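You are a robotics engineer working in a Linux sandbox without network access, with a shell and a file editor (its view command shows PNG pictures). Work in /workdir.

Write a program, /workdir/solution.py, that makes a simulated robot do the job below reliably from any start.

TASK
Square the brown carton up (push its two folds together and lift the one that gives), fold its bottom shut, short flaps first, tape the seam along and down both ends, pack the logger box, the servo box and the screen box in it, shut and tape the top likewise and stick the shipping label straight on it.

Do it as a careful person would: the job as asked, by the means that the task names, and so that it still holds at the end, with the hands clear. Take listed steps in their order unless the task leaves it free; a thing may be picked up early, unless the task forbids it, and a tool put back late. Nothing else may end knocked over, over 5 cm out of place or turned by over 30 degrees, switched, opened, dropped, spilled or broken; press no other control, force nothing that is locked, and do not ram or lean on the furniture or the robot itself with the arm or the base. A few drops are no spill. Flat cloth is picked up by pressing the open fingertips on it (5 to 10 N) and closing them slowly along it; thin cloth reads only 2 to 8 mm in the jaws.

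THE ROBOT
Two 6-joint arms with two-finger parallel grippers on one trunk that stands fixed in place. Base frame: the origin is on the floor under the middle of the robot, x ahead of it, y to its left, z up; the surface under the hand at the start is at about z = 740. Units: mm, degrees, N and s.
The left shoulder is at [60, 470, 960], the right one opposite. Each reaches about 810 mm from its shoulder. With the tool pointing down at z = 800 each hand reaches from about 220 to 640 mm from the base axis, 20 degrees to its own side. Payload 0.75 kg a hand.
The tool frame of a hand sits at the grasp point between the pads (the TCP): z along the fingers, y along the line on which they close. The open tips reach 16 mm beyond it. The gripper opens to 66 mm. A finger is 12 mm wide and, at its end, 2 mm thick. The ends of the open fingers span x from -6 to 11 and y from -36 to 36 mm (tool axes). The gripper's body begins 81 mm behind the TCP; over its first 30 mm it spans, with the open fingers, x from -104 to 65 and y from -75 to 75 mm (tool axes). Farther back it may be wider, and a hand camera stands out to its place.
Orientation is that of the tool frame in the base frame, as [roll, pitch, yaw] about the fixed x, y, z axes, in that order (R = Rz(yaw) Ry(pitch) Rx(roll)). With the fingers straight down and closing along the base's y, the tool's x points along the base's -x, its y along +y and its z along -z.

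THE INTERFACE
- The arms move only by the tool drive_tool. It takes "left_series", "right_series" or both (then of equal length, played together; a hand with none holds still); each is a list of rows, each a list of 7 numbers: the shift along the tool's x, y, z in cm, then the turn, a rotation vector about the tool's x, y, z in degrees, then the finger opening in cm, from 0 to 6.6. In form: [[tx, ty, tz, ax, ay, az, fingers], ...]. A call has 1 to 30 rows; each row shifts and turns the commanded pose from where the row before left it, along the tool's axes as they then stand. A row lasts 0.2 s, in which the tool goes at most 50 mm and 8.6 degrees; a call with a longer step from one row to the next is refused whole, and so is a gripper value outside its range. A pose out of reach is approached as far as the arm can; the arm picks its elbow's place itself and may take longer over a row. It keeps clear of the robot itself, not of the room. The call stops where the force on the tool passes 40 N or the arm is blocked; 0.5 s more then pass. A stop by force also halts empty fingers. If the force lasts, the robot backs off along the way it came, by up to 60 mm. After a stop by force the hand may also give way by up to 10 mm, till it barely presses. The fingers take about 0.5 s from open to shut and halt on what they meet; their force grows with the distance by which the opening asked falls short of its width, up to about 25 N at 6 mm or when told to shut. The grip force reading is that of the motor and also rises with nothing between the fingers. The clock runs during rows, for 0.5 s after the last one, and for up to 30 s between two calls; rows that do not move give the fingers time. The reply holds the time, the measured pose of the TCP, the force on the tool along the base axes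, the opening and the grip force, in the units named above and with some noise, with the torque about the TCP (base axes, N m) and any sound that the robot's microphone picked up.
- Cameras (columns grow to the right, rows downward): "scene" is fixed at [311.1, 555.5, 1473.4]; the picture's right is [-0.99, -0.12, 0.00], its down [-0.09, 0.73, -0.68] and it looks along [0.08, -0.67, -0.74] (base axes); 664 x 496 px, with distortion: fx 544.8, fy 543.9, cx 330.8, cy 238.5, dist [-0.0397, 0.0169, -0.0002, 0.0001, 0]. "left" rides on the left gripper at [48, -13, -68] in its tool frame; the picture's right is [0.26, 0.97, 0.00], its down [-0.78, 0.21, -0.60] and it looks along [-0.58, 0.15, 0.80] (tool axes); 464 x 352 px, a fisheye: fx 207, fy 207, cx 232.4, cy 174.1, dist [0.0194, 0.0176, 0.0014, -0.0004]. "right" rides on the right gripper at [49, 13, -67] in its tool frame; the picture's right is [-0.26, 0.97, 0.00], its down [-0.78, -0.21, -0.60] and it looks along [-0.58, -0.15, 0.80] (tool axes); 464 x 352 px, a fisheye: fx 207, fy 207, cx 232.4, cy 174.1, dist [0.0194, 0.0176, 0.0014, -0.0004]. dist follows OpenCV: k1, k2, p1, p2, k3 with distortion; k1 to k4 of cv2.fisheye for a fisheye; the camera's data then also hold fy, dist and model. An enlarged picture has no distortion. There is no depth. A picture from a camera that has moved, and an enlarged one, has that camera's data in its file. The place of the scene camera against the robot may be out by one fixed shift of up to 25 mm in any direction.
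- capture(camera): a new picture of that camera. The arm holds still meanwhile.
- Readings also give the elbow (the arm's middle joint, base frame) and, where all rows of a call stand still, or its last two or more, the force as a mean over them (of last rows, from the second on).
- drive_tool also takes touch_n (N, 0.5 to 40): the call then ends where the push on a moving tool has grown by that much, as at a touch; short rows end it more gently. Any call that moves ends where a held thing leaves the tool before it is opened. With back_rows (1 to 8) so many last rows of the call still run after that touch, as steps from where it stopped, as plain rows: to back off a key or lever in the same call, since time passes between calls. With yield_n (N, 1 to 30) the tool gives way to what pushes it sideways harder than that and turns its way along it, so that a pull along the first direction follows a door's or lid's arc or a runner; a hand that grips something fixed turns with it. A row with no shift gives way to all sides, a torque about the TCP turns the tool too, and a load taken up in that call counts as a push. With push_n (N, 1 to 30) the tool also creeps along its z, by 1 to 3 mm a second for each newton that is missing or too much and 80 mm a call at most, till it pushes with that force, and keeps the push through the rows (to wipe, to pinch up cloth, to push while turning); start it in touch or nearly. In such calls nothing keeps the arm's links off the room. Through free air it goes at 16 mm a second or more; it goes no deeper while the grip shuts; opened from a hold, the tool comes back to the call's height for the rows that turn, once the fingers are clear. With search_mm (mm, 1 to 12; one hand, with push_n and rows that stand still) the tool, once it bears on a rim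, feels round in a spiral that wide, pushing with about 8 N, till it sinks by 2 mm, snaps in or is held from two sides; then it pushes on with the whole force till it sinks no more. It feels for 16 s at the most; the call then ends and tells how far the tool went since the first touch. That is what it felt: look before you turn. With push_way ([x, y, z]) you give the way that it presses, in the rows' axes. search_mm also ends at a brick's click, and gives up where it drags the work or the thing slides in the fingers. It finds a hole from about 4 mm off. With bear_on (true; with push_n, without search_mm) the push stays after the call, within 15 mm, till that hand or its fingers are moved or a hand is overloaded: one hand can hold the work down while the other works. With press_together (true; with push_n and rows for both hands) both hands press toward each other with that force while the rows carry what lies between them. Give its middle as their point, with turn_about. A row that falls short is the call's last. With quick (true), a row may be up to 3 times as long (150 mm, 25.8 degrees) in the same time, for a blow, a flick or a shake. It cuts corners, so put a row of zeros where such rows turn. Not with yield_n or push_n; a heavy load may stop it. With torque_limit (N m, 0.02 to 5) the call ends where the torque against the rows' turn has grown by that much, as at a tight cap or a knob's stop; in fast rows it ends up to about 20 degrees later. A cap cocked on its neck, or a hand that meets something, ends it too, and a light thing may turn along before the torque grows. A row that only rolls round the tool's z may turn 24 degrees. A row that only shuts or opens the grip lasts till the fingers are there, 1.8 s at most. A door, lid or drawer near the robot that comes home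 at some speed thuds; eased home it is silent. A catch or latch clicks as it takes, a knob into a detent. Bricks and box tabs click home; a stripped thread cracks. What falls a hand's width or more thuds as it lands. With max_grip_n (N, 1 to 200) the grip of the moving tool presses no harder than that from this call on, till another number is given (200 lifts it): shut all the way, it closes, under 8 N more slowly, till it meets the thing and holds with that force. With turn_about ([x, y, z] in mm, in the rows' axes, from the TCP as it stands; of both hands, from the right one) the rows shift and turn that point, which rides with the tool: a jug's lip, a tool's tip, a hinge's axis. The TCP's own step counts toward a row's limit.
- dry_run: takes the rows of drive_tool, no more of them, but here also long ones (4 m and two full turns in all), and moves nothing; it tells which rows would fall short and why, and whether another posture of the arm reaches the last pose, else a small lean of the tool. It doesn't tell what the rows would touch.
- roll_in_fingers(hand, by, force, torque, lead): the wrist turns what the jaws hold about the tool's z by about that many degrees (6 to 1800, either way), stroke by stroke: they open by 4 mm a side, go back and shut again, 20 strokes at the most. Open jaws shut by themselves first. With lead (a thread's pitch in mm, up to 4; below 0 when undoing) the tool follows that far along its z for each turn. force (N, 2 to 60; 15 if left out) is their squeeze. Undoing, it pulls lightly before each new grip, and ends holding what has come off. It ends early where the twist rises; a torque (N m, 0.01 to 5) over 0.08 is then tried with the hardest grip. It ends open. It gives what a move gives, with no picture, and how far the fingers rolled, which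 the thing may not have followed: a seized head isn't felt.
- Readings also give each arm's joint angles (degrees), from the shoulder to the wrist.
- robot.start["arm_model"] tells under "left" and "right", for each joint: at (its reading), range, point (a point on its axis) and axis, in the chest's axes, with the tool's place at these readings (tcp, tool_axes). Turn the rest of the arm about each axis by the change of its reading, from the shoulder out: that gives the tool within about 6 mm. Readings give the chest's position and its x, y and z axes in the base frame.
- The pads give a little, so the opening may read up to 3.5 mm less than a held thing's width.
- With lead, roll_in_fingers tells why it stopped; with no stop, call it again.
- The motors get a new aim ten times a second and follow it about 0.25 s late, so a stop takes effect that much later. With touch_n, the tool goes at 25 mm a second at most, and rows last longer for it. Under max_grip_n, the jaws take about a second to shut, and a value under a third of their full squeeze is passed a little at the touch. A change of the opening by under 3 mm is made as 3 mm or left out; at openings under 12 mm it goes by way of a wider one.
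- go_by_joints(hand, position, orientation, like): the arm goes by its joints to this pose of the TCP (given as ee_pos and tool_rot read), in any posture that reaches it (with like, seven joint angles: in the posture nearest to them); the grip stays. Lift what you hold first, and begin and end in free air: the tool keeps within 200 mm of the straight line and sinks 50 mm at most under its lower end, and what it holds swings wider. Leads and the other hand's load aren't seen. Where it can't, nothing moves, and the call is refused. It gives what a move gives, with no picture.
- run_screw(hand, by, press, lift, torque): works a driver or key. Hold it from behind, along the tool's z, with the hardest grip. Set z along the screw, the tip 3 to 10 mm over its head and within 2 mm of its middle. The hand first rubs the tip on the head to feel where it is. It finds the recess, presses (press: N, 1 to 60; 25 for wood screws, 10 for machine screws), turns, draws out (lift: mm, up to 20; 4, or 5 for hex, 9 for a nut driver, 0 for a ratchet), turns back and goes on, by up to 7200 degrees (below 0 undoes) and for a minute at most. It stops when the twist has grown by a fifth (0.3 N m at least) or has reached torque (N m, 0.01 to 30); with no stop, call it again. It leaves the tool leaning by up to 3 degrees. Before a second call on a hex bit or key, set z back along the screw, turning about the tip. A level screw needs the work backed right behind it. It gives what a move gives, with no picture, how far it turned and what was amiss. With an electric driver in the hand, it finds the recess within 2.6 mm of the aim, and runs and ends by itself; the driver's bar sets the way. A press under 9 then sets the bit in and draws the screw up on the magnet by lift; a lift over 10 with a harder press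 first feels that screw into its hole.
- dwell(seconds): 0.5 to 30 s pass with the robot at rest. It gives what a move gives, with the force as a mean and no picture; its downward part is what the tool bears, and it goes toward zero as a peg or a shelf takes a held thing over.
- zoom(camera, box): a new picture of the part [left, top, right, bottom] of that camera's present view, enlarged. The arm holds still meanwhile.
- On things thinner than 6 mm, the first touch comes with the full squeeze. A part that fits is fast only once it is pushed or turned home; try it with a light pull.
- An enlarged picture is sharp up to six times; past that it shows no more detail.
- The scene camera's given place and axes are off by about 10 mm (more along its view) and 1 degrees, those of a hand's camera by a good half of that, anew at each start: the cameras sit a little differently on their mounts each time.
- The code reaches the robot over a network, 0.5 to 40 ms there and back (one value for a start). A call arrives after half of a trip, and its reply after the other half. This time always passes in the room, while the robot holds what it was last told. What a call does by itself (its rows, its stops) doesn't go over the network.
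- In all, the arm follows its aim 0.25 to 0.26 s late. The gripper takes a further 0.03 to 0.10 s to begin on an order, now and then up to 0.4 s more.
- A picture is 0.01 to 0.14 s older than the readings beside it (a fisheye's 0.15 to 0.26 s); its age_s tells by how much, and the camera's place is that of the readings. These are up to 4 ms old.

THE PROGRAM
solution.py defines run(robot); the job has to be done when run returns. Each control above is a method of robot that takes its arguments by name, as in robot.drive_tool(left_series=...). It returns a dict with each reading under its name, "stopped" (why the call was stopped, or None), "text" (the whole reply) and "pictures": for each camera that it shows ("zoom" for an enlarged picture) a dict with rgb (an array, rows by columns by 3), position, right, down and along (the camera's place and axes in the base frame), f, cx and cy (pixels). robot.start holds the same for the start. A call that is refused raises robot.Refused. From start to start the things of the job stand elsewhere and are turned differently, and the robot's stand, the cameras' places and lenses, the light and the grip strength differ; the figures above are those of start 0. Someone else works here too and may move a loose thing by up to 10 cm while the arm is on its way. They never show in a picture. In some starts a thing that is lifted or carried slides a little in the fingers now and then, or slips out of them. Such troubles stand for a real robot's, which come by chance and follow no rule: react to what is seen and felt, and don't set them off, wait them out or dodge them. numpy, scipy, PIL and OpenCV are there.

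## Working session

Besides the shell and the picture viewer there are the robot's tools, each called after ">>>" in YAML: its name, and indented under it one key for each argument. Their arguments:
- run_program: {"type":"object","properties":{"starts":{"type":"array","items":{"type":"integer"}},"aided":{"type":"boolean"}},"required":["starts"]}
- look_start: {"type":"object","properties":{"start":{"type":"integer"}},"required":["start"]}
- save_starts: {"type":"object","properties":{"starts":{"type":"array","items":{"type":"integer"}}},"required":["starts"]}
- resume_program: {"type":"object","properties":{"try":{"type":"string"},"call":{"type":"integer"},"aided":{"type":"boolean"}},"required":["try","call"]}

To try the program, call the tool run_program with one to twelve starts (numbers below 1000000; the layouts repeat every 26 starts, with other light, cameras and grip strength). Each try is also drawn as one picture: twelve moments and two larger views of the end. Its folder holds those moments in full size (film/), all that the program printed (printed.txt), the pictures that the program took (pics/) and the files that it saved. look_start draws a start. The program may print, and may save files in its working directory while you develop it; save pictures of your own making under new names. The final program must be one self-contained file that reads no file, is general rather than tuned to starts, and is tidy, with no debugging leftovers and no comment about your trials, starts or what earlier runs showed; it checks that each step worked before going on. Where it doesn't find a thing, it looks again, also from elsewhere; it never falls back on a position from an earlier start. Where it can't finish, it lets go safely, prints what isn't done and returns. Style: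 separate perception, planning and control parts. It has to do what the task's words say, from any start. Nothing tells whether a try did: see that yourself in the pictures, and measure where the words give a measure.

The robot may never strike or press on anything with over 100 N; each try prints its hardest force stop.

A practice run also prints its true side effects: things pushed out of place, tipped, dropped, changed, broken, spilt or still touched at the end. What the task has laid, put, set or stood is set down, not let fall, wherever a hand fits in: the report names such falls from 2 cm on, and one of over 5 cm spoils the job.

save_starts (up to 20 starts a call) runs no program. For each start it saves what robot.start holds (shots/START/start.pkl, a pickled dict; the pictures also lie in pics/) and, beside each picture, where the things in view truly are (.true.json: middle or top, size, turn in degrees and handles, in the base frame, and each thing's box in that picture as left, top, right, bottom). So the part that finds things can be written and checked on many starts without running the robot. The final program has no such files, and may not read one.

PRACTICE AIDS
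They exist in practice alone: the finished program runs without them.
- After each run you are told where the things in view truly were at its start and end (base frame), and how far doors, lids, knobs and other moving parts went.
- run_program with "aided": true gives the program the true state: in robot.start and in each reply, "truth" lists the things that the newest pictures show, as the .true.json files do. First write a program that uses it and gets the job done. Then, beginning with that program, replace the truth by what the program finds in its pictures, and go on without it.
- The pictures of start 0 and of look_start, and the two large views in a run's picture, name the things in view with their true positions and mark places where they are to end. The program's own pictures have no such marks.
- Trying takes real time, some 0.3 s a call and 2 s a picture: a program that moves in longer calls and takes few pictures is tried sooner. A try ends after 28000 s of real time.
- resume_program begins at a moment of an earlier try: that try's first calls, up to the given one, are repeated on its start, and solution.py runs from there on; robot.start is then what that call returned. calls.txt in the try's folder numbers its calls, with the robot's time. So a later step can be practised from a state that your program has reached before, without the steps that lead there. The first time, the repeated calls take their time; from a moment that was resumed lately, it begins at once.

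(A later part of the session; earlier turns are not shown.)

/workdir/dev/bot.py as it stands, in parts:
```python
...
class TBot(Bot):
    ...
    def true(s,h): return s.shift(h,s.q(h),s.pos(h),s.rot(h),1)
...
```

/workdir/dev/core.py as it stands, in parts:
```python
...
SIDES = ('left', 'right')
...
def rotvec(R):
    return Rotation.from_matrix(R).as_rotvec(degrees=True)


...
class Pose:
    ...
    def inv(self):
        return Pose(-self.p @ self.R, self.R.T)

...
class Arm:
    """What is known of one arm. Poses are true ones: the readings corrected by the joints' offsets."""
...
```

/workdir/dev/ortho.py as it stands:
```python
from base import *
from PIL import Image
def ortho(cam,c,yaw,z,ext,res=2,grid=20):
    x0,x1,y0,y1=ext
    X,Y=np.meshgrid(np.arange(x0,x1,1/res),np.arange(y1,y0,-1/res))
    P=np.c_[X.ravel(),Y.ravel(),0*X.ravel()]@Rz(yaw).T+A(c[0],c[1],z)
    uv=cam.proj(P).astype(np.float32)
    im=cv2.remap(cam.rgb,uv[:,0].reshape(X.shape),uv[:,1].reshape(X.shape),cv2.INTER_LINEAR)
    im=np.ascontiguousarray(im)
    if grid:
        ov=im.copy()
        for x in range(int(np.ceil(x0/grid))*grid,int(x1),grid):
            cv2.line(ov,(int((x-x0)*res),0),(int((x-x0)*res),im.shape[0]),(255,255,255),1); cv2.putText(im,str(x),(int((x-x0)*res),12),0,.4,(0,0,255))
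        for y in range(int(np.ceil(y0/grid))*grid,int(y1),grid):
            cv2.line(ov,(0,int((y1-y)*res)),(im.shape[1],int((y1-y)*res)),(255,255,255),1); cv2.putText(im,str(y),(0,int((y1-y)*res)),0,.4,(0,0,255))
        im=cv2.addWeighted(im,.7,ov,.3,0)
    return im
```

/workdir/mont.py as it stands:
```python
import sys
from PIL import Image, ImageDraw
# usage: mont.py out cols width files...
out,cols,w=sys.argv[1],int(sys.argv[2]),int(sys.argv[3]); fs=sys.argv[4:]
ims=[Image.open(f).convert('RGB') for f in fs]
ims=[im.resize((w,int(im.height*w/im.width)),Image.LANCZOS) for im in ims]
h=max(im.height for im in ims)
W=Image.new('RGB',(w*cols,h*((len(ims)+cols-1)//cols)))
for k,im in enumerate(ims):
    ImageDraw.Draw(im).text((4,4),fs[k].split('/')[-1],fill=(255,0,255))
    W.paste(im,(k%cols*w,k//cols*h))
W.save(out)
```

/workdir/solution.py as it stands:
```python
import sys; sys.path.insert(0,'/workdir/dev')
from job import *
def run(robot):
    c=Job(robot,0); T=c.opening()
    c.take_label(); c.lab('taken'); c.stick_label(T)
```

View /workdir/tmp/m.png

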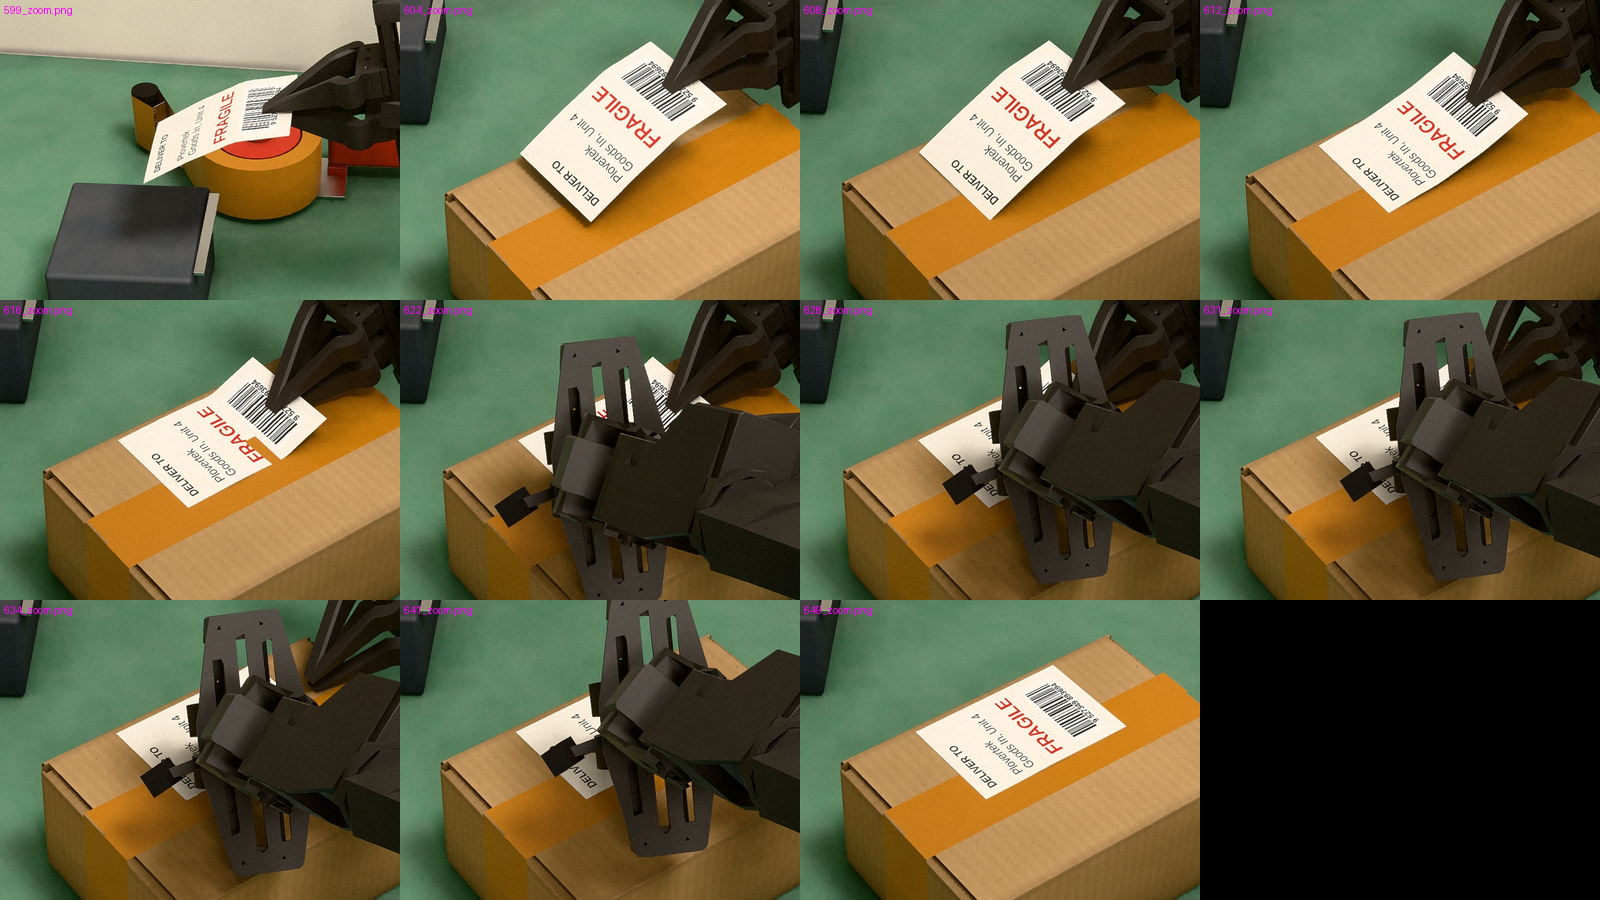

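```bash
cd /workdir; cp -r dev dev_ctx9_backup; cat dev/fit.py dev/shapes.py; sed -n '/class Cam/,/^def loadcam/p' dev/base.py; ls dev tmp/*.py; cat dev/c2.py
```

```text
from ortho import *
from scipy.optimize import least_squares
from scipy.ndimage import map_coordinates
TH=3.5
def carton_boxes(c,R,ang=2.,fl=None):
    """c,R: front wall frame (x=u toward right, y=v toward top, z=inward). returns cuboids"""
    fl=fl if fl is not None else np.zeros(8)
    a=np.radians(ang); d=A(np.cos(a),0,np.sin(a)); e=TH/2
    H=[A(-110,0,e),A(110,0,e),A(110,0,e)+150*d,A(-110,0,e)+150*d]
    out=[]
    for i in range(4):
        p,q=H[i],H[(i+1)%4]; x=unit(q-p); y=A(0,1,0); n=np.cross(x,y) # inward
        L=np.linalg.norm(q-p)/2; hv=45.5 if i%2==0 else 41.7; m=(p+q)/2-n*e
        out.append((c+R@m,R@np.c_[x,y,n],A(L,hv,e),'tan'))
        for k,s in enumerate((-1,1)):
            t=np.radians(fl[i+4*k]); w=s*y*np.cos(t)+n*np.sin(t)
            out.append((c+R@(m+s*y*hv+w*37.5),R@np.c_[x,w,np.cross(x,w)],A(L-3.5,37.5,e),'tan'))
    return out
def hits(o,d,B,tmax=None):
    """first-hit distance of rays per cuboid"""
    T=np.full((len(B),len(d)),np.inf)
    for k,(c,R,h,_) in enumerate(B):
        oo=(o-c)@R; dd=d@R; dd=np.where(np.abs(dd)<1e-9,1e-9,dd)
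        t1=(-h-oo)/dd; t2=(h-oo)/dd
        lo=np.minimum(t1,t2).max(1); hi=np.maximum(t1,t2).min(1)
        T[k]=np.where((lo<hi)&(lo>0),lo,np.inf)
    return T
def classes(rgb):
    hsv=cv2.cvtColor(cv2.GaussianBlur(rgb,(0,0),.7).astype(np.float32)/255,cv2.COLOR_RGB2HSV); h,s,v=hsv[...,0],hsv[...,1],hsv[...,2]
    return dict(tan=(h>20)&(h<50)&(s>.35)&(v>.22),green=(h>95)&(h<165)&(s>.2)&(v>.13),teal=(h>165)&(h<195)&(s>.55)&(v>.12),blue=(h>198)&(h<230)&(s>.62)&(v>.1),white=(s<.25)&(v>.4)&((h<80)|(h>300)))
def samples(cam,B,step=12):
    P=[];D=[];K=[];L=[]
    for k,(c,R,h,_) in enumerate(B):
        o=(cam.p-c)@R
        for ax in range(3):
            if h[ax]<5: continue
            i,j=(ax+1)%3,(ax+2)%3
            for si in(-1,1):
                for sj in(-1,1):
                    if (si*o[i]>h[i])==(sj*o[j]>h[j]): continue
                    n=max(2,int(2*h[ax]/step)); l=np.zeros((n,3)); l[:,ax]=np.linspace(-1,1,n+2)[1:-1]*h[ax]; l[:,i]=si*h[i]; l[:,j]=sj*h[j]
                    L.append(l); P.append(c+l@R.T); D.append(np.tile(R[:,ax],(n,1))); K+=[k]*n
    P,D,K,L=np.vstack(P),np.vstack(D),np.array(K),np.vstack(L)
    uv=cam.proj(P); t=cam.proj(P+D)-uv; t/=np.linalg.norm(t,axis=1)[:,None]+1e-9; n=np.c_[-t[:,1],t[:,0]]
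    H,W=cam.rgb.shape[:2]; ok=(uv>3).all(1)&(uv[:,0]<W-4)&(uv[:,1]<H-4)&((P-cam.p)@cam.R[:,2]>0)
    P,K,L,uv,n=P[ok],K[ok],L[ok],uv[ok],n[ok]
    Ta=hits(cam.p,cam.ray(uv+n*.15),B); Tb=hits(cam.p,cam.ray(uv-n*.15),B)
    ia,ib=np.isfinite(Ta).any(0),np.isfinite(Tb).any(0)
    ok=ia!=ib; n[ia]*=-1
    return P[ok],K[ok],L[ok],uv[ok],n[ok]
def match(cam,cls,B,K,uv,n,rng):
    s=np.arange(-rng-3,rng+3.01,.5); X=uv[:,None,:]+n[:,None,:]*s[None,:,None]; co=[X[...,1],X[...,0]]
    img=cam.rgb.astype(np.float32)
    prof=np.stack([map_coordinates(img[...,c],co,order=1,mode='nearest') for c in range(3)],-1)
    names=np.array([B[k][3] for k in K]); ins=np.zeros(X.shape[:2])
    for nm in set(names): ins[names==nm]=map_coordinates(cls[nm].astype(np.float32),co,order=1)[names==nm]
    out=map_coordinates(cls['green'].astype(np.float32),co,order=1)
    W=dict(tan=A(1,-1,0),teal=A(-.5,-.5,1),blue=A(0,-1,1),white=A(1,-.5,0))
    f=(prof*np.array([W[x] for x in names])[:,None,:]).sum(-1)
    g=(f[:,4:-8]+f[:,5:-7]-f[:,7:-5]-f[:,8:-4])*ins[:,:-12]*out[:,12:]
    j=g.argmax(1); i=np.arange(len(j)); best=g[i,j]; jj=np.clip(j,1,g.shape[1]-2)
    a,b,c=g[i,jj-1],g[i,jj],g[i,jj+1]; d=np.clip(.5*(a-c)/(a-2*b+c-1e-6),-1,1)
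    off=s[6:-6][jj]+d*.5
    return uv+n*off[:,None],best>20
def fitcam(cam,B):
    cls=classes(cam.rgb)
    for rng in (20,14,8,5,3,3):
        P,K,L,uv,n=samples(cam,B); q,ok=match(cam,cls,B,K,uv,n,rng); P,q,n=P[ok],q[ok],n[ok]
        p0,R0=cam.p.copy(),cam.R.copy()
        def res(x):
            cam.p=p0+x[:3]; cam.R=Ro.from_rotvec(np.radians(x[3:])).as_matrix()@R0
            return np.r_[((cam.proj(P)-q)*n).sum(1),x[:3]*.02,x[3:]*.05]
        r=least_squares(res,np.zeros(6),loss='soft_l1' if rng>8 else 'cauchy',f_scale=max(.4,rng/8)); e=res(r.x)[:-6]
    cov=np.linalg.inv(r.jac.T@r.jac)*.3**2
    return len(e),np.median(np.abs(e)),np.sqrt(np.diag(cov)),(P,q,n)
def world(T):
    c=A(*T['brown carton']['centre']); c[2]=741.75
    a=A(*T['brown carton back wall']['pivot'])-A(*T['brown carton left wall']['centre'])
    B=carton_boxes(c,Rz(np.degrees(np.arctan2(a[1],a[0]))))
    for n,k in(('logger box','teal'),('servo box','blue'),('screen box','white')):
        B.append((A(*T[n]['centre']),Rz(T[n]['yaw']),A(*T[n]['size'])/2,k))
    return B
"""models of the things"""
from core import *

BOARD, FLAP = 3.5, 75.0
WALLS = ('front', 'right', 'back', 'left')


def carton_slabs(skew=90., flaps=np.zeros(8)):
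    """(pose, half size) of each wall, its bottom flap and its top flap; x runs along the carton, y to its top."""
    d = vec(cosd(skew), 0, sind(skew)) * 75
    hinges = [-110 * X - d, 110 * X - d, 110 * X + d, -110 * X + d]
    slabs = []
    for i in range(4):
        a, b = hinges[i], hinges[(i + 1) % 4]
        along = unit(b - a)
        inward = cross(along, Y)
        length, height = norm(b - a) / 2, (45.5, 41.7)[i % 2]
        middle = (a + b - inward * BOARD) / 2
        slabs.append((Pose(middle, np.c_[along, Y, inward]), vec(length, height, BOARD / 2)))
        for end, fold in ((-Y, flaps[i]), (Y, flaps[i + 4])):
            out = end * cosd(fold) + inward * sind(fold)
            slabs.append((Pose(middle + end * height + out * FLAP / 2, np.c_[along, out, cross(along, out)]),
                          vec(length - BOARD, FLAP / 2, BOARD / 2)))
    return slabs
class Cam:
    def __init__(s,p):
        s.p=np.array(p['position'],float); s.R=np.c_[p['right'],p['down'],p['along']].astype(float)
        s.f=p['f']; s.fy=p.get('fy',s.f); s.cx=p['cx']; s.cy=p['cy']; s.model=p.get('model'); s.dist=np.array(p.get('dist',[0]*5),float); s.rgb=p.get('rgb')
        s.K=np.array([[s.f,0,s.cx],[0,s.fy,s.cy],[0,0,1.]])
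    def pc(s,Q):
        Q=np.atleast_2d(Q)
        if s.model=='fisheye':
            r=np.hypot(Q[:,0],Q[:,1])+1e-9; t=np.arctan2(r,Q[:,2]); k=s.dist
            td=t*(1+k[0]*t**2+k[1]*t**4+k[2]*t**6+k[3]*t**8); x=Q[:,0]/r*td; y=Q[:,1]/r*td
        else:
            x=Q[:,0]/Q[:,2]; y=Q[:,1]/Q[:,2]; k=s.dist; r2=x*x+y*y; g=1+k[0]*r2+k[1]*r2**2+k[4]*r2**3
            x,y=x*g+2*k[2]*x*y+k[3]*(r2+2*x*x), y*g+k[2]*(r2+2*y*y)+2*k[3]*x*y
        return np.c_[s.f*x+s.cx,s.fy*y+s.cy]
    def proj(s,P): return s.pc((np.atleast_2d(P)-s.p)@s.R)
    def rayc(s,uv):
        uv=np.atleast_2d(np.array(uv,float)); x=(uv[:,0]-s.cx)/s.f; y=(uv[:,1]-s.cy)/s.fy
        if s.model=='fisheye':
            td=np.hypot(x,y)+1e-9; t=td.copy(); k=s.dist
            for _ in range(12): t=td/(1+k[0]*t**2+k[1]*t**4+k[2]*t**6+k[3]*t**8)
            return np.c_[np.sin(t)*x/td,np.sin(t)*y/td,np.cos(t)]
        q=cv2.undistortPoints(uv.reshape(-1,1,2),s.K,s.dist).reshape(-1,2); d=np.c_[q,np.ones(len(q))]
        return d/np.linalg.norm(d,axis=1)[:,None]
    def ray(s,uv): return s.rayc(uv)@s.R.T
    def onz(s,uv,z):
        d=s.ray(uv); return s.p+d*((z-s.p[2])/d[:,2])[:,None]
def loadcam(path):
tmp/d1.py
tmp/d2.py
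tmp/fake.py
tmp/g.py
tmp/h.py
tmp/keep.py
tmp/lay.py
tmp/n.py
tmp/pl.py
tmp/s10.py
tmp/s11.py
tmp/s12.py
tmp/s13.py
tmp/s14.py
tmp/s15.py
tmp/s16.py
tmp/s6.py
tmp/s7.py
tmp/s8.py
tmp/s8f.py
tmp/s9.py
tmp/scan.py
tmp/scan2.py
tmp/scan3.py
tmp/scan4.py
tmp/scan5.py

dev:
__pycache__
base.py
bot.py
c1.py
c2.py
c3.py
core.py
dbg.py
ex.py
fit.py
hand.py
hist.py
id.py
id2.py
id3.py
job.py
ortho.py
ov.py
plan.py
shapes.py
from fit import *
def chain(h,q):
    s=1 if h=='left' else -1; q=np.array(q,float)
    if len(q)==7: q=q[[0,1,3,4,5,6]]
    S=A(60,470*s,960); R1=Rz(-s*q[0]); ay=R1[:,1]
    Ru=R1@Ry(q[1]); E=S+Ru@A(60,0,300); Rf=Ru@Ry(q[2]-90); W=E+Rf[:,0]*300
    R4=Rf@Rx(-s*q[3]); R5=R4@Ry(q[4]); T=W+R5[:,0]*199.7
    pts=[S,S,E,W,W,W]; ax=[A(0,0,-s),ay,ay,-s*Rf[:,0],R4[:,1],-s*R5[:,0]]
    masses=[(.8,(S+E)/2,1),(.35,E+Rf[:,0]*100,2),(.45,E+Rf[:,0]*250,3),(.1,W+R5[:,0]*40,4),(.75,W+R5[:,0]*100,5)]
    tau=A(*[sum(ax[j]@np.cross((c-pts[j])/1000,A(0,0,-9.81*m)) for m,c,k in masses if k>=j) for j in range(6)])
    return np.array(pts),np.array(ax),T,tau
if __name__=='__main__':
  for st in (0,2,15):
    O=pickle.load(open(f'../tmp/cal{st}.pkl','rb'))
    for h in('left','right'):
        o=[x for x in O if x['h']==h and x['e']<.3 and x['n']>55]
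        for mode in ('mount','offs','flex','play'):
            M=[];Y=[];Wt=[]
            for x in o:
                pts,ax,T,tau=chain(h,x['q']); Rt=x['Rt']; k=np.pi/180
                J=np.vstack([np.cross(ax,x['p0']-pts).T*k,ax.T])
                C=np.block([[Rt,np.zeros((3,3))],[np.zeros((3,3)),Rt]])
                cols=[C]
                if mode!='mount': cols.append(J[:,:5])
                if mode in('flex','play'): cols.append((J*tau)[:,1:5])
                if mode=='play': cols.append((J*np.tanh(tau/.05))[:,[3]])
                M.append(np.hstack(cols)); Y.append(np.r_[x['p']-x['p0'],rv(x['R']@x['R0'].T)]); Wt.append(A(1,1,1,5,5,5))
            M=np.vstack(M);Y=np.concatenate(Y);Wt=np.concatenate(Wt); n=M.shape[1]
            c=np.linalg.lstsq(np.vstack([M*Wt[:,None],np.eye(n)*.1]),np.r_[Y*Wt,np.zeros(n)],rcond=None)[0]
            r=(M@c-Y).reshape(-1,6)
            with np.printoptions(precision=2): print(st,h[0],len(o),mode,'rms',np.sqrt((r[:,:3]**2).sum(1).mean()).round(1),np.sqrt((r[:,3:]**2).sum(1).mean()).round(2),c[:6].round(1),c[6:11],c[11:])
```

```bash
cd /workdir; ls shots/3 shots/3/pics; python mont.py tmp/m.png 6 300 $(for s in $(seq 0 23); do ls shots/$s/pics/*scene.png; done)
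```

```text
shots/3:
pics
start.pkl

shots/3/pics:
000_left.json
000_left.png
000_left.true.json
000_right.json
000_right.png
000_right.true.json
000_scene.json
000_scene.png
000_scene.true.json
```

View /workdir/tmp/m.png

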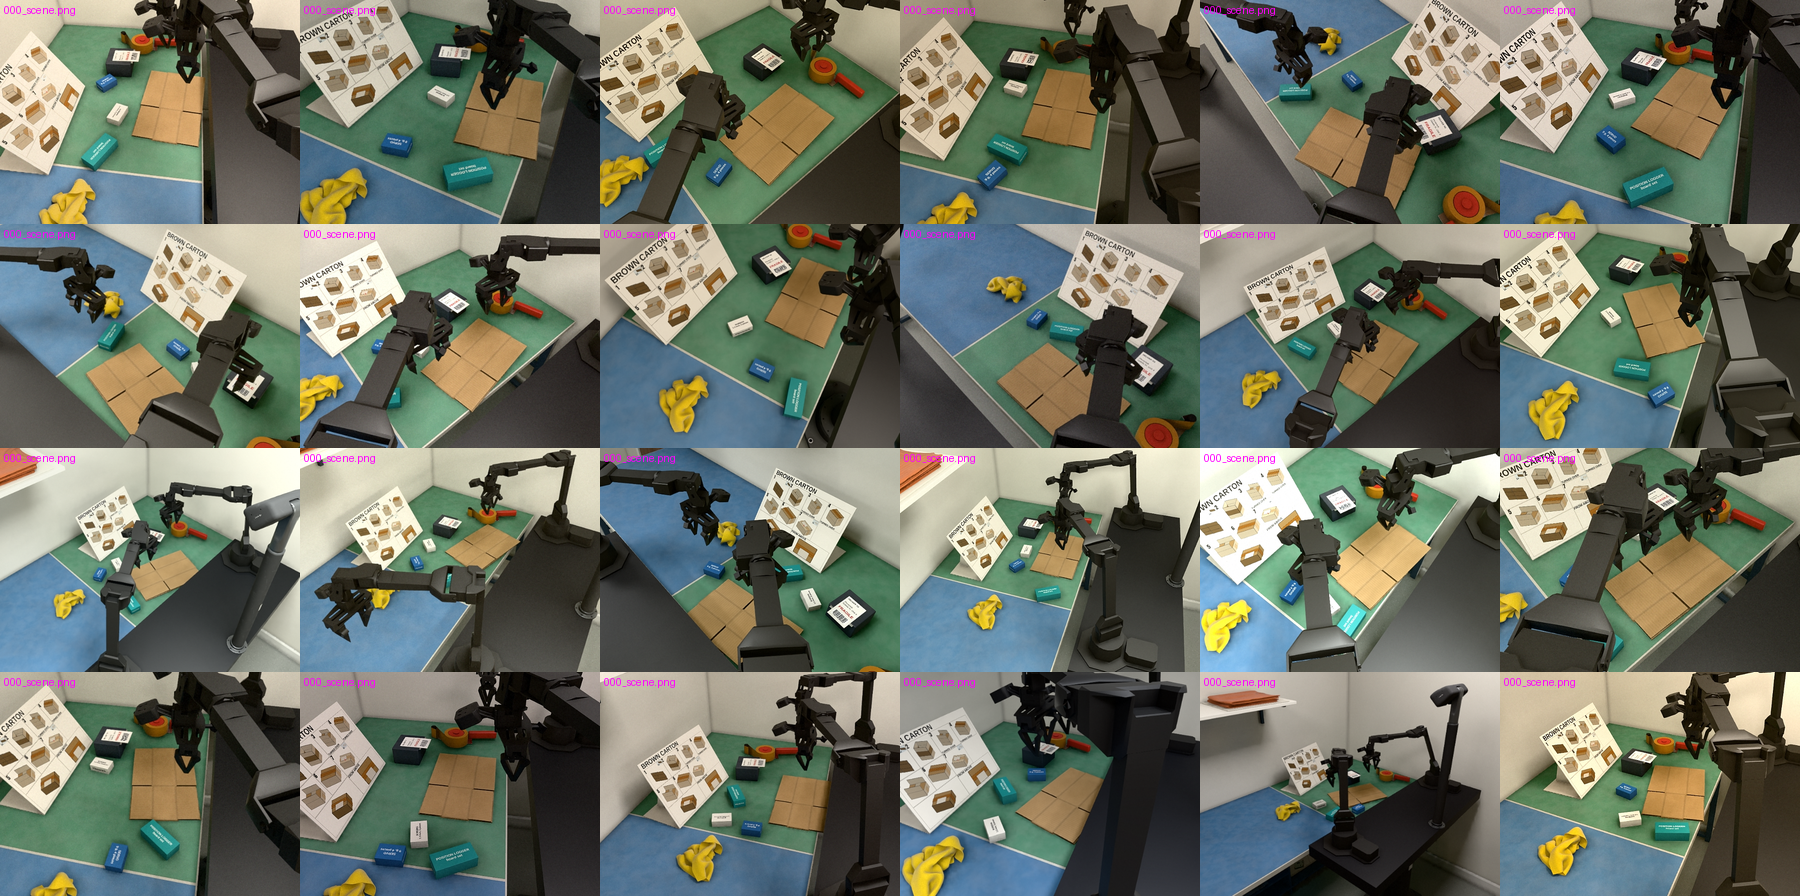

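```bash
cd /workdir; cat runs/007_start0/solution.py; python - <<'E'
import pickle
for s in (0,2,15):
    d=pickle.load(open(f'runs/007_start{s}/calib.pkl','rb')); print(s,type(d),len(d))
print(type(d[0]),d[0].keys() if isinstance(d[0],dict) else [type(x) for x in d[0]])
E
python mont.py tmp/m.png 6 300 $(ls runs/007_start15/pics/*left.png | head -9) $(ls runs/007_start2/pics/*right.png | head -9)
```

```text
import sys; sys.path.insert(0,'/workdir/dev')
from base import *
def run(robot):
    b=Bot(robot); rng=np.random.default_rng(1)
    b.joints('left',A(300,350,1050),DOWN); b.joints('right',A(300,-400,1050),DOWN)
    sc=b.cap('scene')
    c=A(*b.T('brown carton back wall')['centre'])+A(0,75,0)
    b.zoomat(sc,'scene',c,130)
    data=[]
    for h,s in (('left',1),('right',-1)):
        n=0
        while n<22:
            p=A(rng.uniform(260,480),c[1]+rng.uniform(-100,100)+s*60,rng.uniform(830,980))
            z=unit(A(rng.uniform(-.5,.5),rng.uniform(-.5,.5)-s*.3,-1))
            R=frame(z,x=Rz(rng.uniform(-130,130))@A(-1,0,0))
            q=ik(h,p,R)
            if not q: continue
            q=q[0]
            if abs(q[3])>100 or abs(q[5])>160 or q[4]>120 or q[4]<15 or q[2]<30 or q[1]>60: continue
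            al=R@A(-.58,.15*s,.8); cp=p+R@A(48,-13*s,-68)
            if al@unit(c-cp)<.93: continue
            try: b.joints(h,p,R,like=[q[0],q[1],0,*q[2:]])
            except robot.Refused as e: print(e); continue
            b.move(**{h:(None,None)},hold=1)
            r=b.call('capture',camera=h); n+=1
            data.append(dict(h=h,r={k:v for k,v in b.r.items() if k not in('text','truth')},pic=r['pictures'][h]))
        b.joints(h,A(300,380*s,1050),DOWN)
    pickle.dump(dict(data=data,truth=b.truth,model=robot.start['arm_model']),open('calib.pkl','wb'))
0 <class 'dict'> 3
2 <class 'dict'> 3
15 <class 'dict'> 3Traceback (most recent call last):
  File "<stdin>", line 4, in <module>
KeyError: 0
```

View /workdir/tmp/m.png

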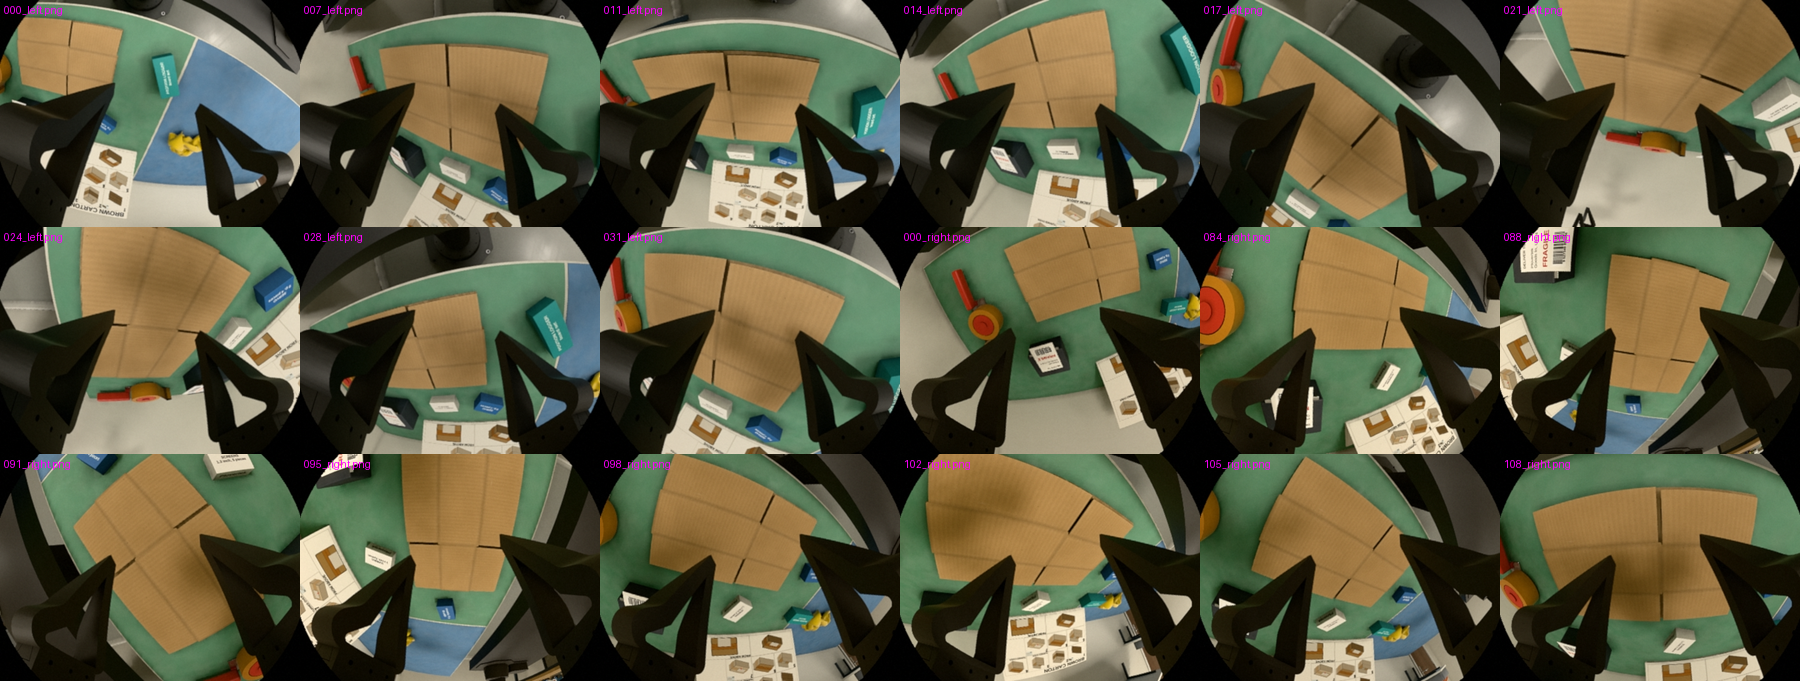

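```bash
cd /workdir; cat > tmp/col.py <<'E'
import sys; sys.path.insert(0,'/workdir/dev')
import json,glob,pickle,cv2,numpy as np
from base import Cam
np.set_printoptions(precision=2,suppress=True,linewidth=200)
rows=[]
for s in sorted(int(x.split('/')[1]) for x in glob.glob('shots/*')):
    st=pickle.load(open(f'shots/{s}/start.pkl','rb'))
    for h in ('left','right'):
        p=st['pictures'][h]; rgb=p['rgb']; hsv=cv2.cvtColor(cv2.GaussianBlur(rgb,(0,0),.7).astype(np.float32)/255,cv2.COLOR_RGB2HSV)
        T={t['name']:t for t in json.load(open(f'shots/{s}/pics/000_{h}.true.json'))['things']}
        H,S,V=hsv.transpose(2,0,1)
        def med(m): return np.median(hsv[m],0) if m.sum()>25 else np.full(3,np.nan)
        def inbox(n):
            m=np.zeros(H.shape,bool)
            if n in T: l,t,r,b=T[n]['box']; m[max(t,0):b,max(l,0):r]=True
            return m
        g=(H>80)&(H<170)&(S>.2)&(V>.15)
        rows.append([med(g),med((H>190)&(H<240)&(S>.2)&(V>.2)),med(inbox('brown carton')&(H>10)&(H<60)&(V>.25)),med(inbox('logger box')&(H>160)&(H<200)&(S>.6)&(V>.15)),
          med(inbox('servo box')&(H>190)&(H<240)&(S>.55)&(V>.12)),med(inbox('screen box')&(S<.3)&(V>.45)),med(inbox('red tape gun')&((H<15)|(H>345))&(S>.5)&(V>.2)),med(inbox('red tape gun')&(H>20)&(H<50)&(S>.6)&(V>.2)),med(inbox('shipping label')&(S<.3)&(V>.5)),med(inbox('yellow cloth')&(H>35)&(H<70)&(S>.5)&(V>.3))])
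R=np.array(rows)
for k,n in enumerate('green bluemat tan teal blue white red roll label cloth'.split()):
    a=R[:,k]; a=a[np.isfinite(a[:,0])]; print(n,len(a),'min',a.min(0),'med',np.median(a,0),'max',a.max(0))
E
python tmp/col.py; python mont.py tmp/m.png 8 230 $(for s in $(seq 0 23); do ls shots/$s/pics/*left.png shots/$s/pics/*right.png; done); python -c "
import pickle
st=pickle.load(open('shots/3/start.pkl','rb')); p=st['pictures']['left']; print({k:v for k,v in p.items() if k!='rgb'},p['rgb'].shape)
for s in range(26):
    st=pickle.load(open(f'shots/{s}/start.pkl','rb')); p=st['pictures']['left']; print(s,p['rgb'].shape,p['f'],p.get('model'),st['left_ee_pos'],st['right_ee_pos'],st['chest position'] if 'chest position' in st else '')
"
```

```text
{'position': array([ 242.4,   -6.2, 1114.7]), 'right': array([-0.2518,  0.9677,  0.0158]), 'down': array([0.7805, 0.1934, 0.5945]), 'along': array([ 0.5722,  0.162 , -0.8039]), 'f': 207.0, 'cx': 232.4, 'cy': 174.1, 'fy': 207.0, 'dist': array([ 0.0194,  0.0176,  0.0014, -0.0004]), 'model': 'fisheye', 'age_s': 0.175} (352, 464, 3)
0 (352, 464, 3) 207.0 fisheye [283.6, 51.3, 1063.6] [352.8, -222.4, 976.0] [-0.1, -0.1, 959.9]
1 (352, 464, 3) 207.0 fisheye [332.2, 118.8, 990.2] [444.2, -246.6, 976.5] [-0.1, -0.1, 960.0]
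2 (352, 464, 3) 207.0 fisheye [339.2, 96.9, 1031.2] [388.2, -274.8, 1065.9] [-0.0, -0.1, 960.1]
3 (352, 464, 3) 207.0 fisheye [288.2, 7.1, 1046.6] [420.1, -353.5, 1000.3] [0.1, -0.2, 960.1]
4 (352, 464, 3) 207.0 fisheye [339.3, 93.8, 975.7] [412.8, -226.3, 972.0] [0.1, -0.0, 960.1]
5 (352, 464, 3) 207.0 fisheye [284.2, 49.4, 1042.3] [439.8, -307.2, 971.2] [0.0, 0.1, 960.0]
6 (352, 464, 3) 207.0 fisheye [348.6, 48.0, 976.6] [405.8, -401.8, 1006.1] [-0.1, -0.0, 960.2]
7 (352, 464, 3) 207.0 fisheye [334.2, 113.1, 1009.1] [375.8, -180.7, 1008.8] [-0.0, 0.2, 960.1]
8 (352, 464, 3) 207.0 fisheye [277.3, 81.3, 1052.8] [326.5, -132.6, 1024.1] [-0.1, -0.0, 960.0]
9 (352, 464, 3) 207.0 fisheye [350.8, 686.1, 1022.0] [394.6, -266.1, 995.8] [-0.1, 0.1, 960.0]
10 (352, 464, 3) 207.0 fisheye [284.8, 44.0, 1056.4] [350.8, -225.7, 1031.3] [0.1, 0.2, 959.9]
11 (352, 464, 3) 207.0 fisheye [286.2, 36.3, 1065.3] [347.6, -306.4, 1048.8] [-0.1, 0.1, 959.8]
12 (352, 464, 3) 207.0 fisheye [275.8, 84.6, 1076.6] [382.1, -231.9, 1049.2] [0.1, 0.1, 960.0]
13 (352, 464, 3) 207.0 fisheye [381.3, 638.8, 1047.5] [349.3, -228.3, 1021.1] [-0.1, -0.1, 960.0]
14 (352, 464, 3) 207.0 fisheye [331.4, 122.0, 1028.0] [309.8, -168.8, 1048.8] [-0.0, 0.0, 960.0]
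15 (352, 464, 3) 207.0 fisheye [327.6, 132.3, 1047.1] [426.0, -265.2, 1019.8] [0.0, 0.1, 959.9]
16 (352, 464, 3) 207.0 fisheye [390.0, 147.3, 970.8] [331.5, -120.1, 1015.2] [0.0, 0.1, 960.0]
17 (352, 464, 3) 207.0 fisheye [336.8, 103.9, 1034.5] [333.1, -115.6, 978.9] [-0.0, 0.0, 960.0]
18 (352, 464, 3) 207.0 fisheye [271.4, 98.4, 1072.8] [264.8, -115.4, 1070.5] [0.1, -0.1, 959.9]
19 (352, 464, 3) 207.0 fisheye [279.8, 70.0, 1046.6] [352.6, -300.7, 1044.4] [-0.1, 0.2, 960.1]
20 (352, 464, 3) 207.0 fisheye [277.4, 80.2, 1051.2] [319.9, -150.5, 1059.8] [0.3, -0.1, 960.0]
21 (352, 464, 3) 207.0 fisheye [310.8, 168.1, 1059.9] [330.5, -122.5, 993.4] [0.1, 0.0, 959.9]
22 (352, 464, 3) 207.0 fisheye [362.7, 205.9, 977.5] [338.3, -98.1, 981.8] [-0.1, 0.1, 960.0]
23 (352, 464, 3) 207.0 fisheye [277.2, 80.6, 1079.3] [366.8, -198.9, 1014.9] [-0.2, -0.0, 960.0]
24 (352, 464, 3) 207.0 fisheye [285.3, 41.9, 1043.2] [404.8, -304.2, 1035.5] [0.0, 0.0, 960.0]
25 (352, 464, 3) 207.0 fisheye [347.4, 59.7, 1034.7] [332.9, -252.8, 1067.7] [-0.2, -0.0, 960.1]Traceback (most recent call last):
  File "/workdir/tmp/col.py", line 18, in <module>
    rows.append([med(g),med((H>190)&(H<240)&(S>.2)&(V>.2)),med(inbox('brown carton')&(H>10)&(H<60)&(V>.25)),med(inbox('logger box')&(H>160)&(H<200)&(S>.6)&(V>.15)),
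                                                               ~~~~~^^^^^^^^^^^^^^^^
  File "/workdir/tmp/col.py", line 15, in inbox
    if n in T: l,t,r,b=T[n]['box']; m[max(t,0):b,max(l,0):r]=True
                       ~~~~^^^^^^^
KeyError: 'box'
```

View /workdir/tmp/m.png

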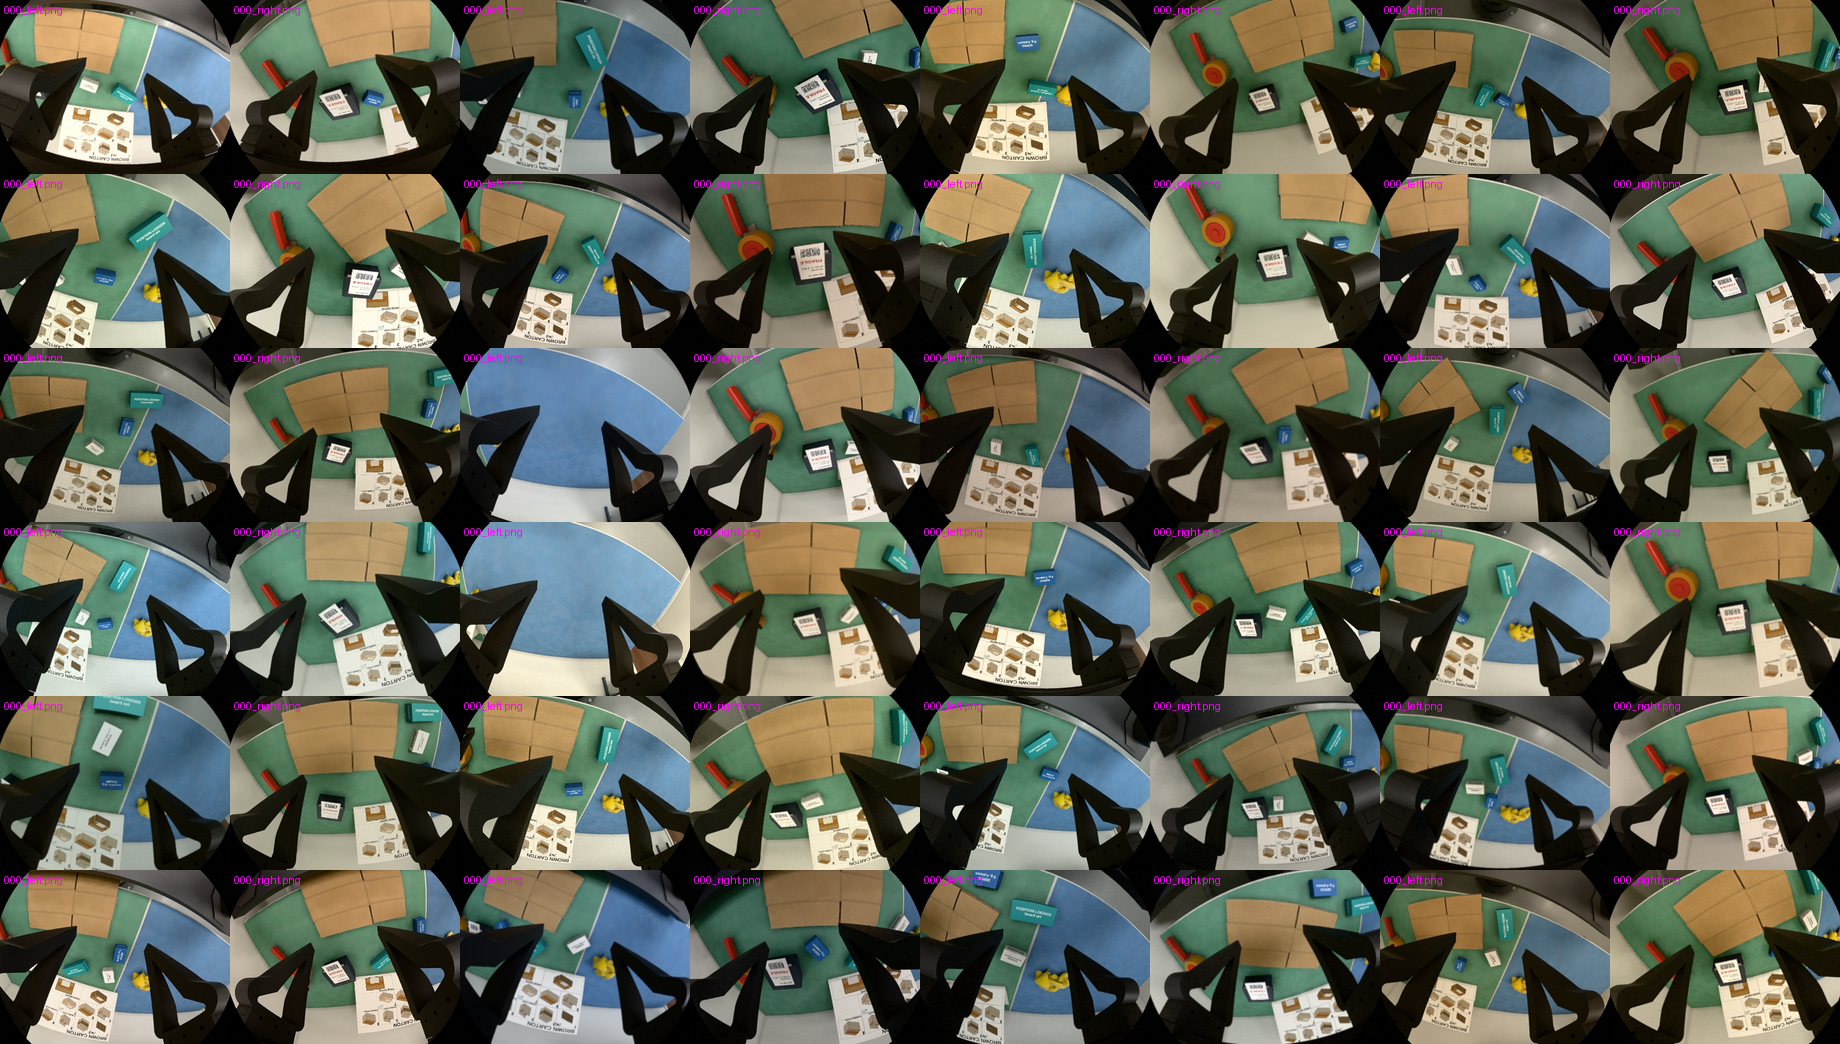

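```bash
cd /workdir; sed -i "s/if n in T: l,t,r,b/if n in T and 'box' in T[n]: l,t,r,b/" tmp/col.py; python tmp/col.py; python - <<'E'
import sys; sys.path.insert(0,'/workdir/dev')
from core import *
import pickle,cv2
np.set_printoptions(precision=1,suppress=True)
ims=[]
for s in (0,1,2,4,6,15):
    st=pickle.load(open(f'shots/{s}/start.pkl','rb'))
    for h in SIDES:
        p=st['pictures'][h]; a=Arm(h,st); C=a.reading.inv()@Pose(p['position'],np.c_[p['right'],p['down'],p['along']])
        print(s,h,C.p,rotvec(C.R))
        ims.append(cv2.resize((255*(p['rgb'][90:220,110:330]/255.)**.6).astype(np.uint8),None,fx=2,fy=2,interpolation=cv2.INTER_CUBIC))
cv2.imwrite('tmp/m.png',np.vstack([np.hstack(ims[i:i+4]) for i in (0,4,8)])[...,::-1])
E
```

```text
green 52 min [113.14   0.27   0.34] med [134.4    0.33   0.45] max [159.57   0.41   0.65]
bluemat 52 min [202.22   0.27   0.23] med [207.32   0.41   0.57] max [212.2    0.55   0.76]
tan 6 min [33.    0.42  0.51] med [35.96  0.48  0.67] max [39.71  0.56  0.74]
teal 44 min [165.     0.62   0.2 ] med [174.21   0.74   0.46] max [184.32   0.92   0.64]
blue 41 min [202.5    0.6    0.22] med [207.45   0.72   0.45] max [213.58   0.9    0.69]
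white 34 min [32.    0.04  0.51] med [51.59  0.12  0.75] max [212.31   0.22   0.91]
red 29 min [7.42 0.81 0.37] med [10.17  0.89  0.53] max [12.3   0.97  0.67]
roll 35 min [26.04  0.64  0.25] med [35.27  0.88  0.41] max [40.51  0.98  0.62]
label 36 min [26.67  0.02  0.66] med [43.71  0.1   0.86] max [214.29   0.27   0.96]
cloth 5 min [48.    0.75  0.59] med [50.11  0.84  0.63] max [53.38  0.86  0.75]
0 left [ 48.8 -12.1 -67.9] [-31.3 -24.   72.5]
0 right [ 48.1  13.3 -66.8] [-25.8 -33.2 100.8]
1 left [ 47.8 -14.1 -68.2] [-31.1 -24.   72.4]
1 right [ 48.5  13.2 -67.8] [-25.6 -33.4 100.7]
2 left [ 46.9 -13.3 -67.8] [-31.1 -23.9  72.5]
2 right [ 48.1  12.8 -67.6] [-25.6 -33.3 100.9]
4 left [ 48.4 -11.8 -67.7] [-31.2 -23.9  72.5]
4 right [ 46.8  13.3 -67.8] [-25.7 -33.4 100.8]
6 left [ 48.7 -11.9 -67.8] [-31.1 -23.9  72.5]
6 right [ 46.7  13.1 -67.6] [-25.6 -33.4 100.8]
15 left [ 46.6 -13.9 -68.3] [-31.1 -23.9  72.6]
15 right [ 48.5  12.4 -67.7] [-25.6 -33.3 100.9]
```

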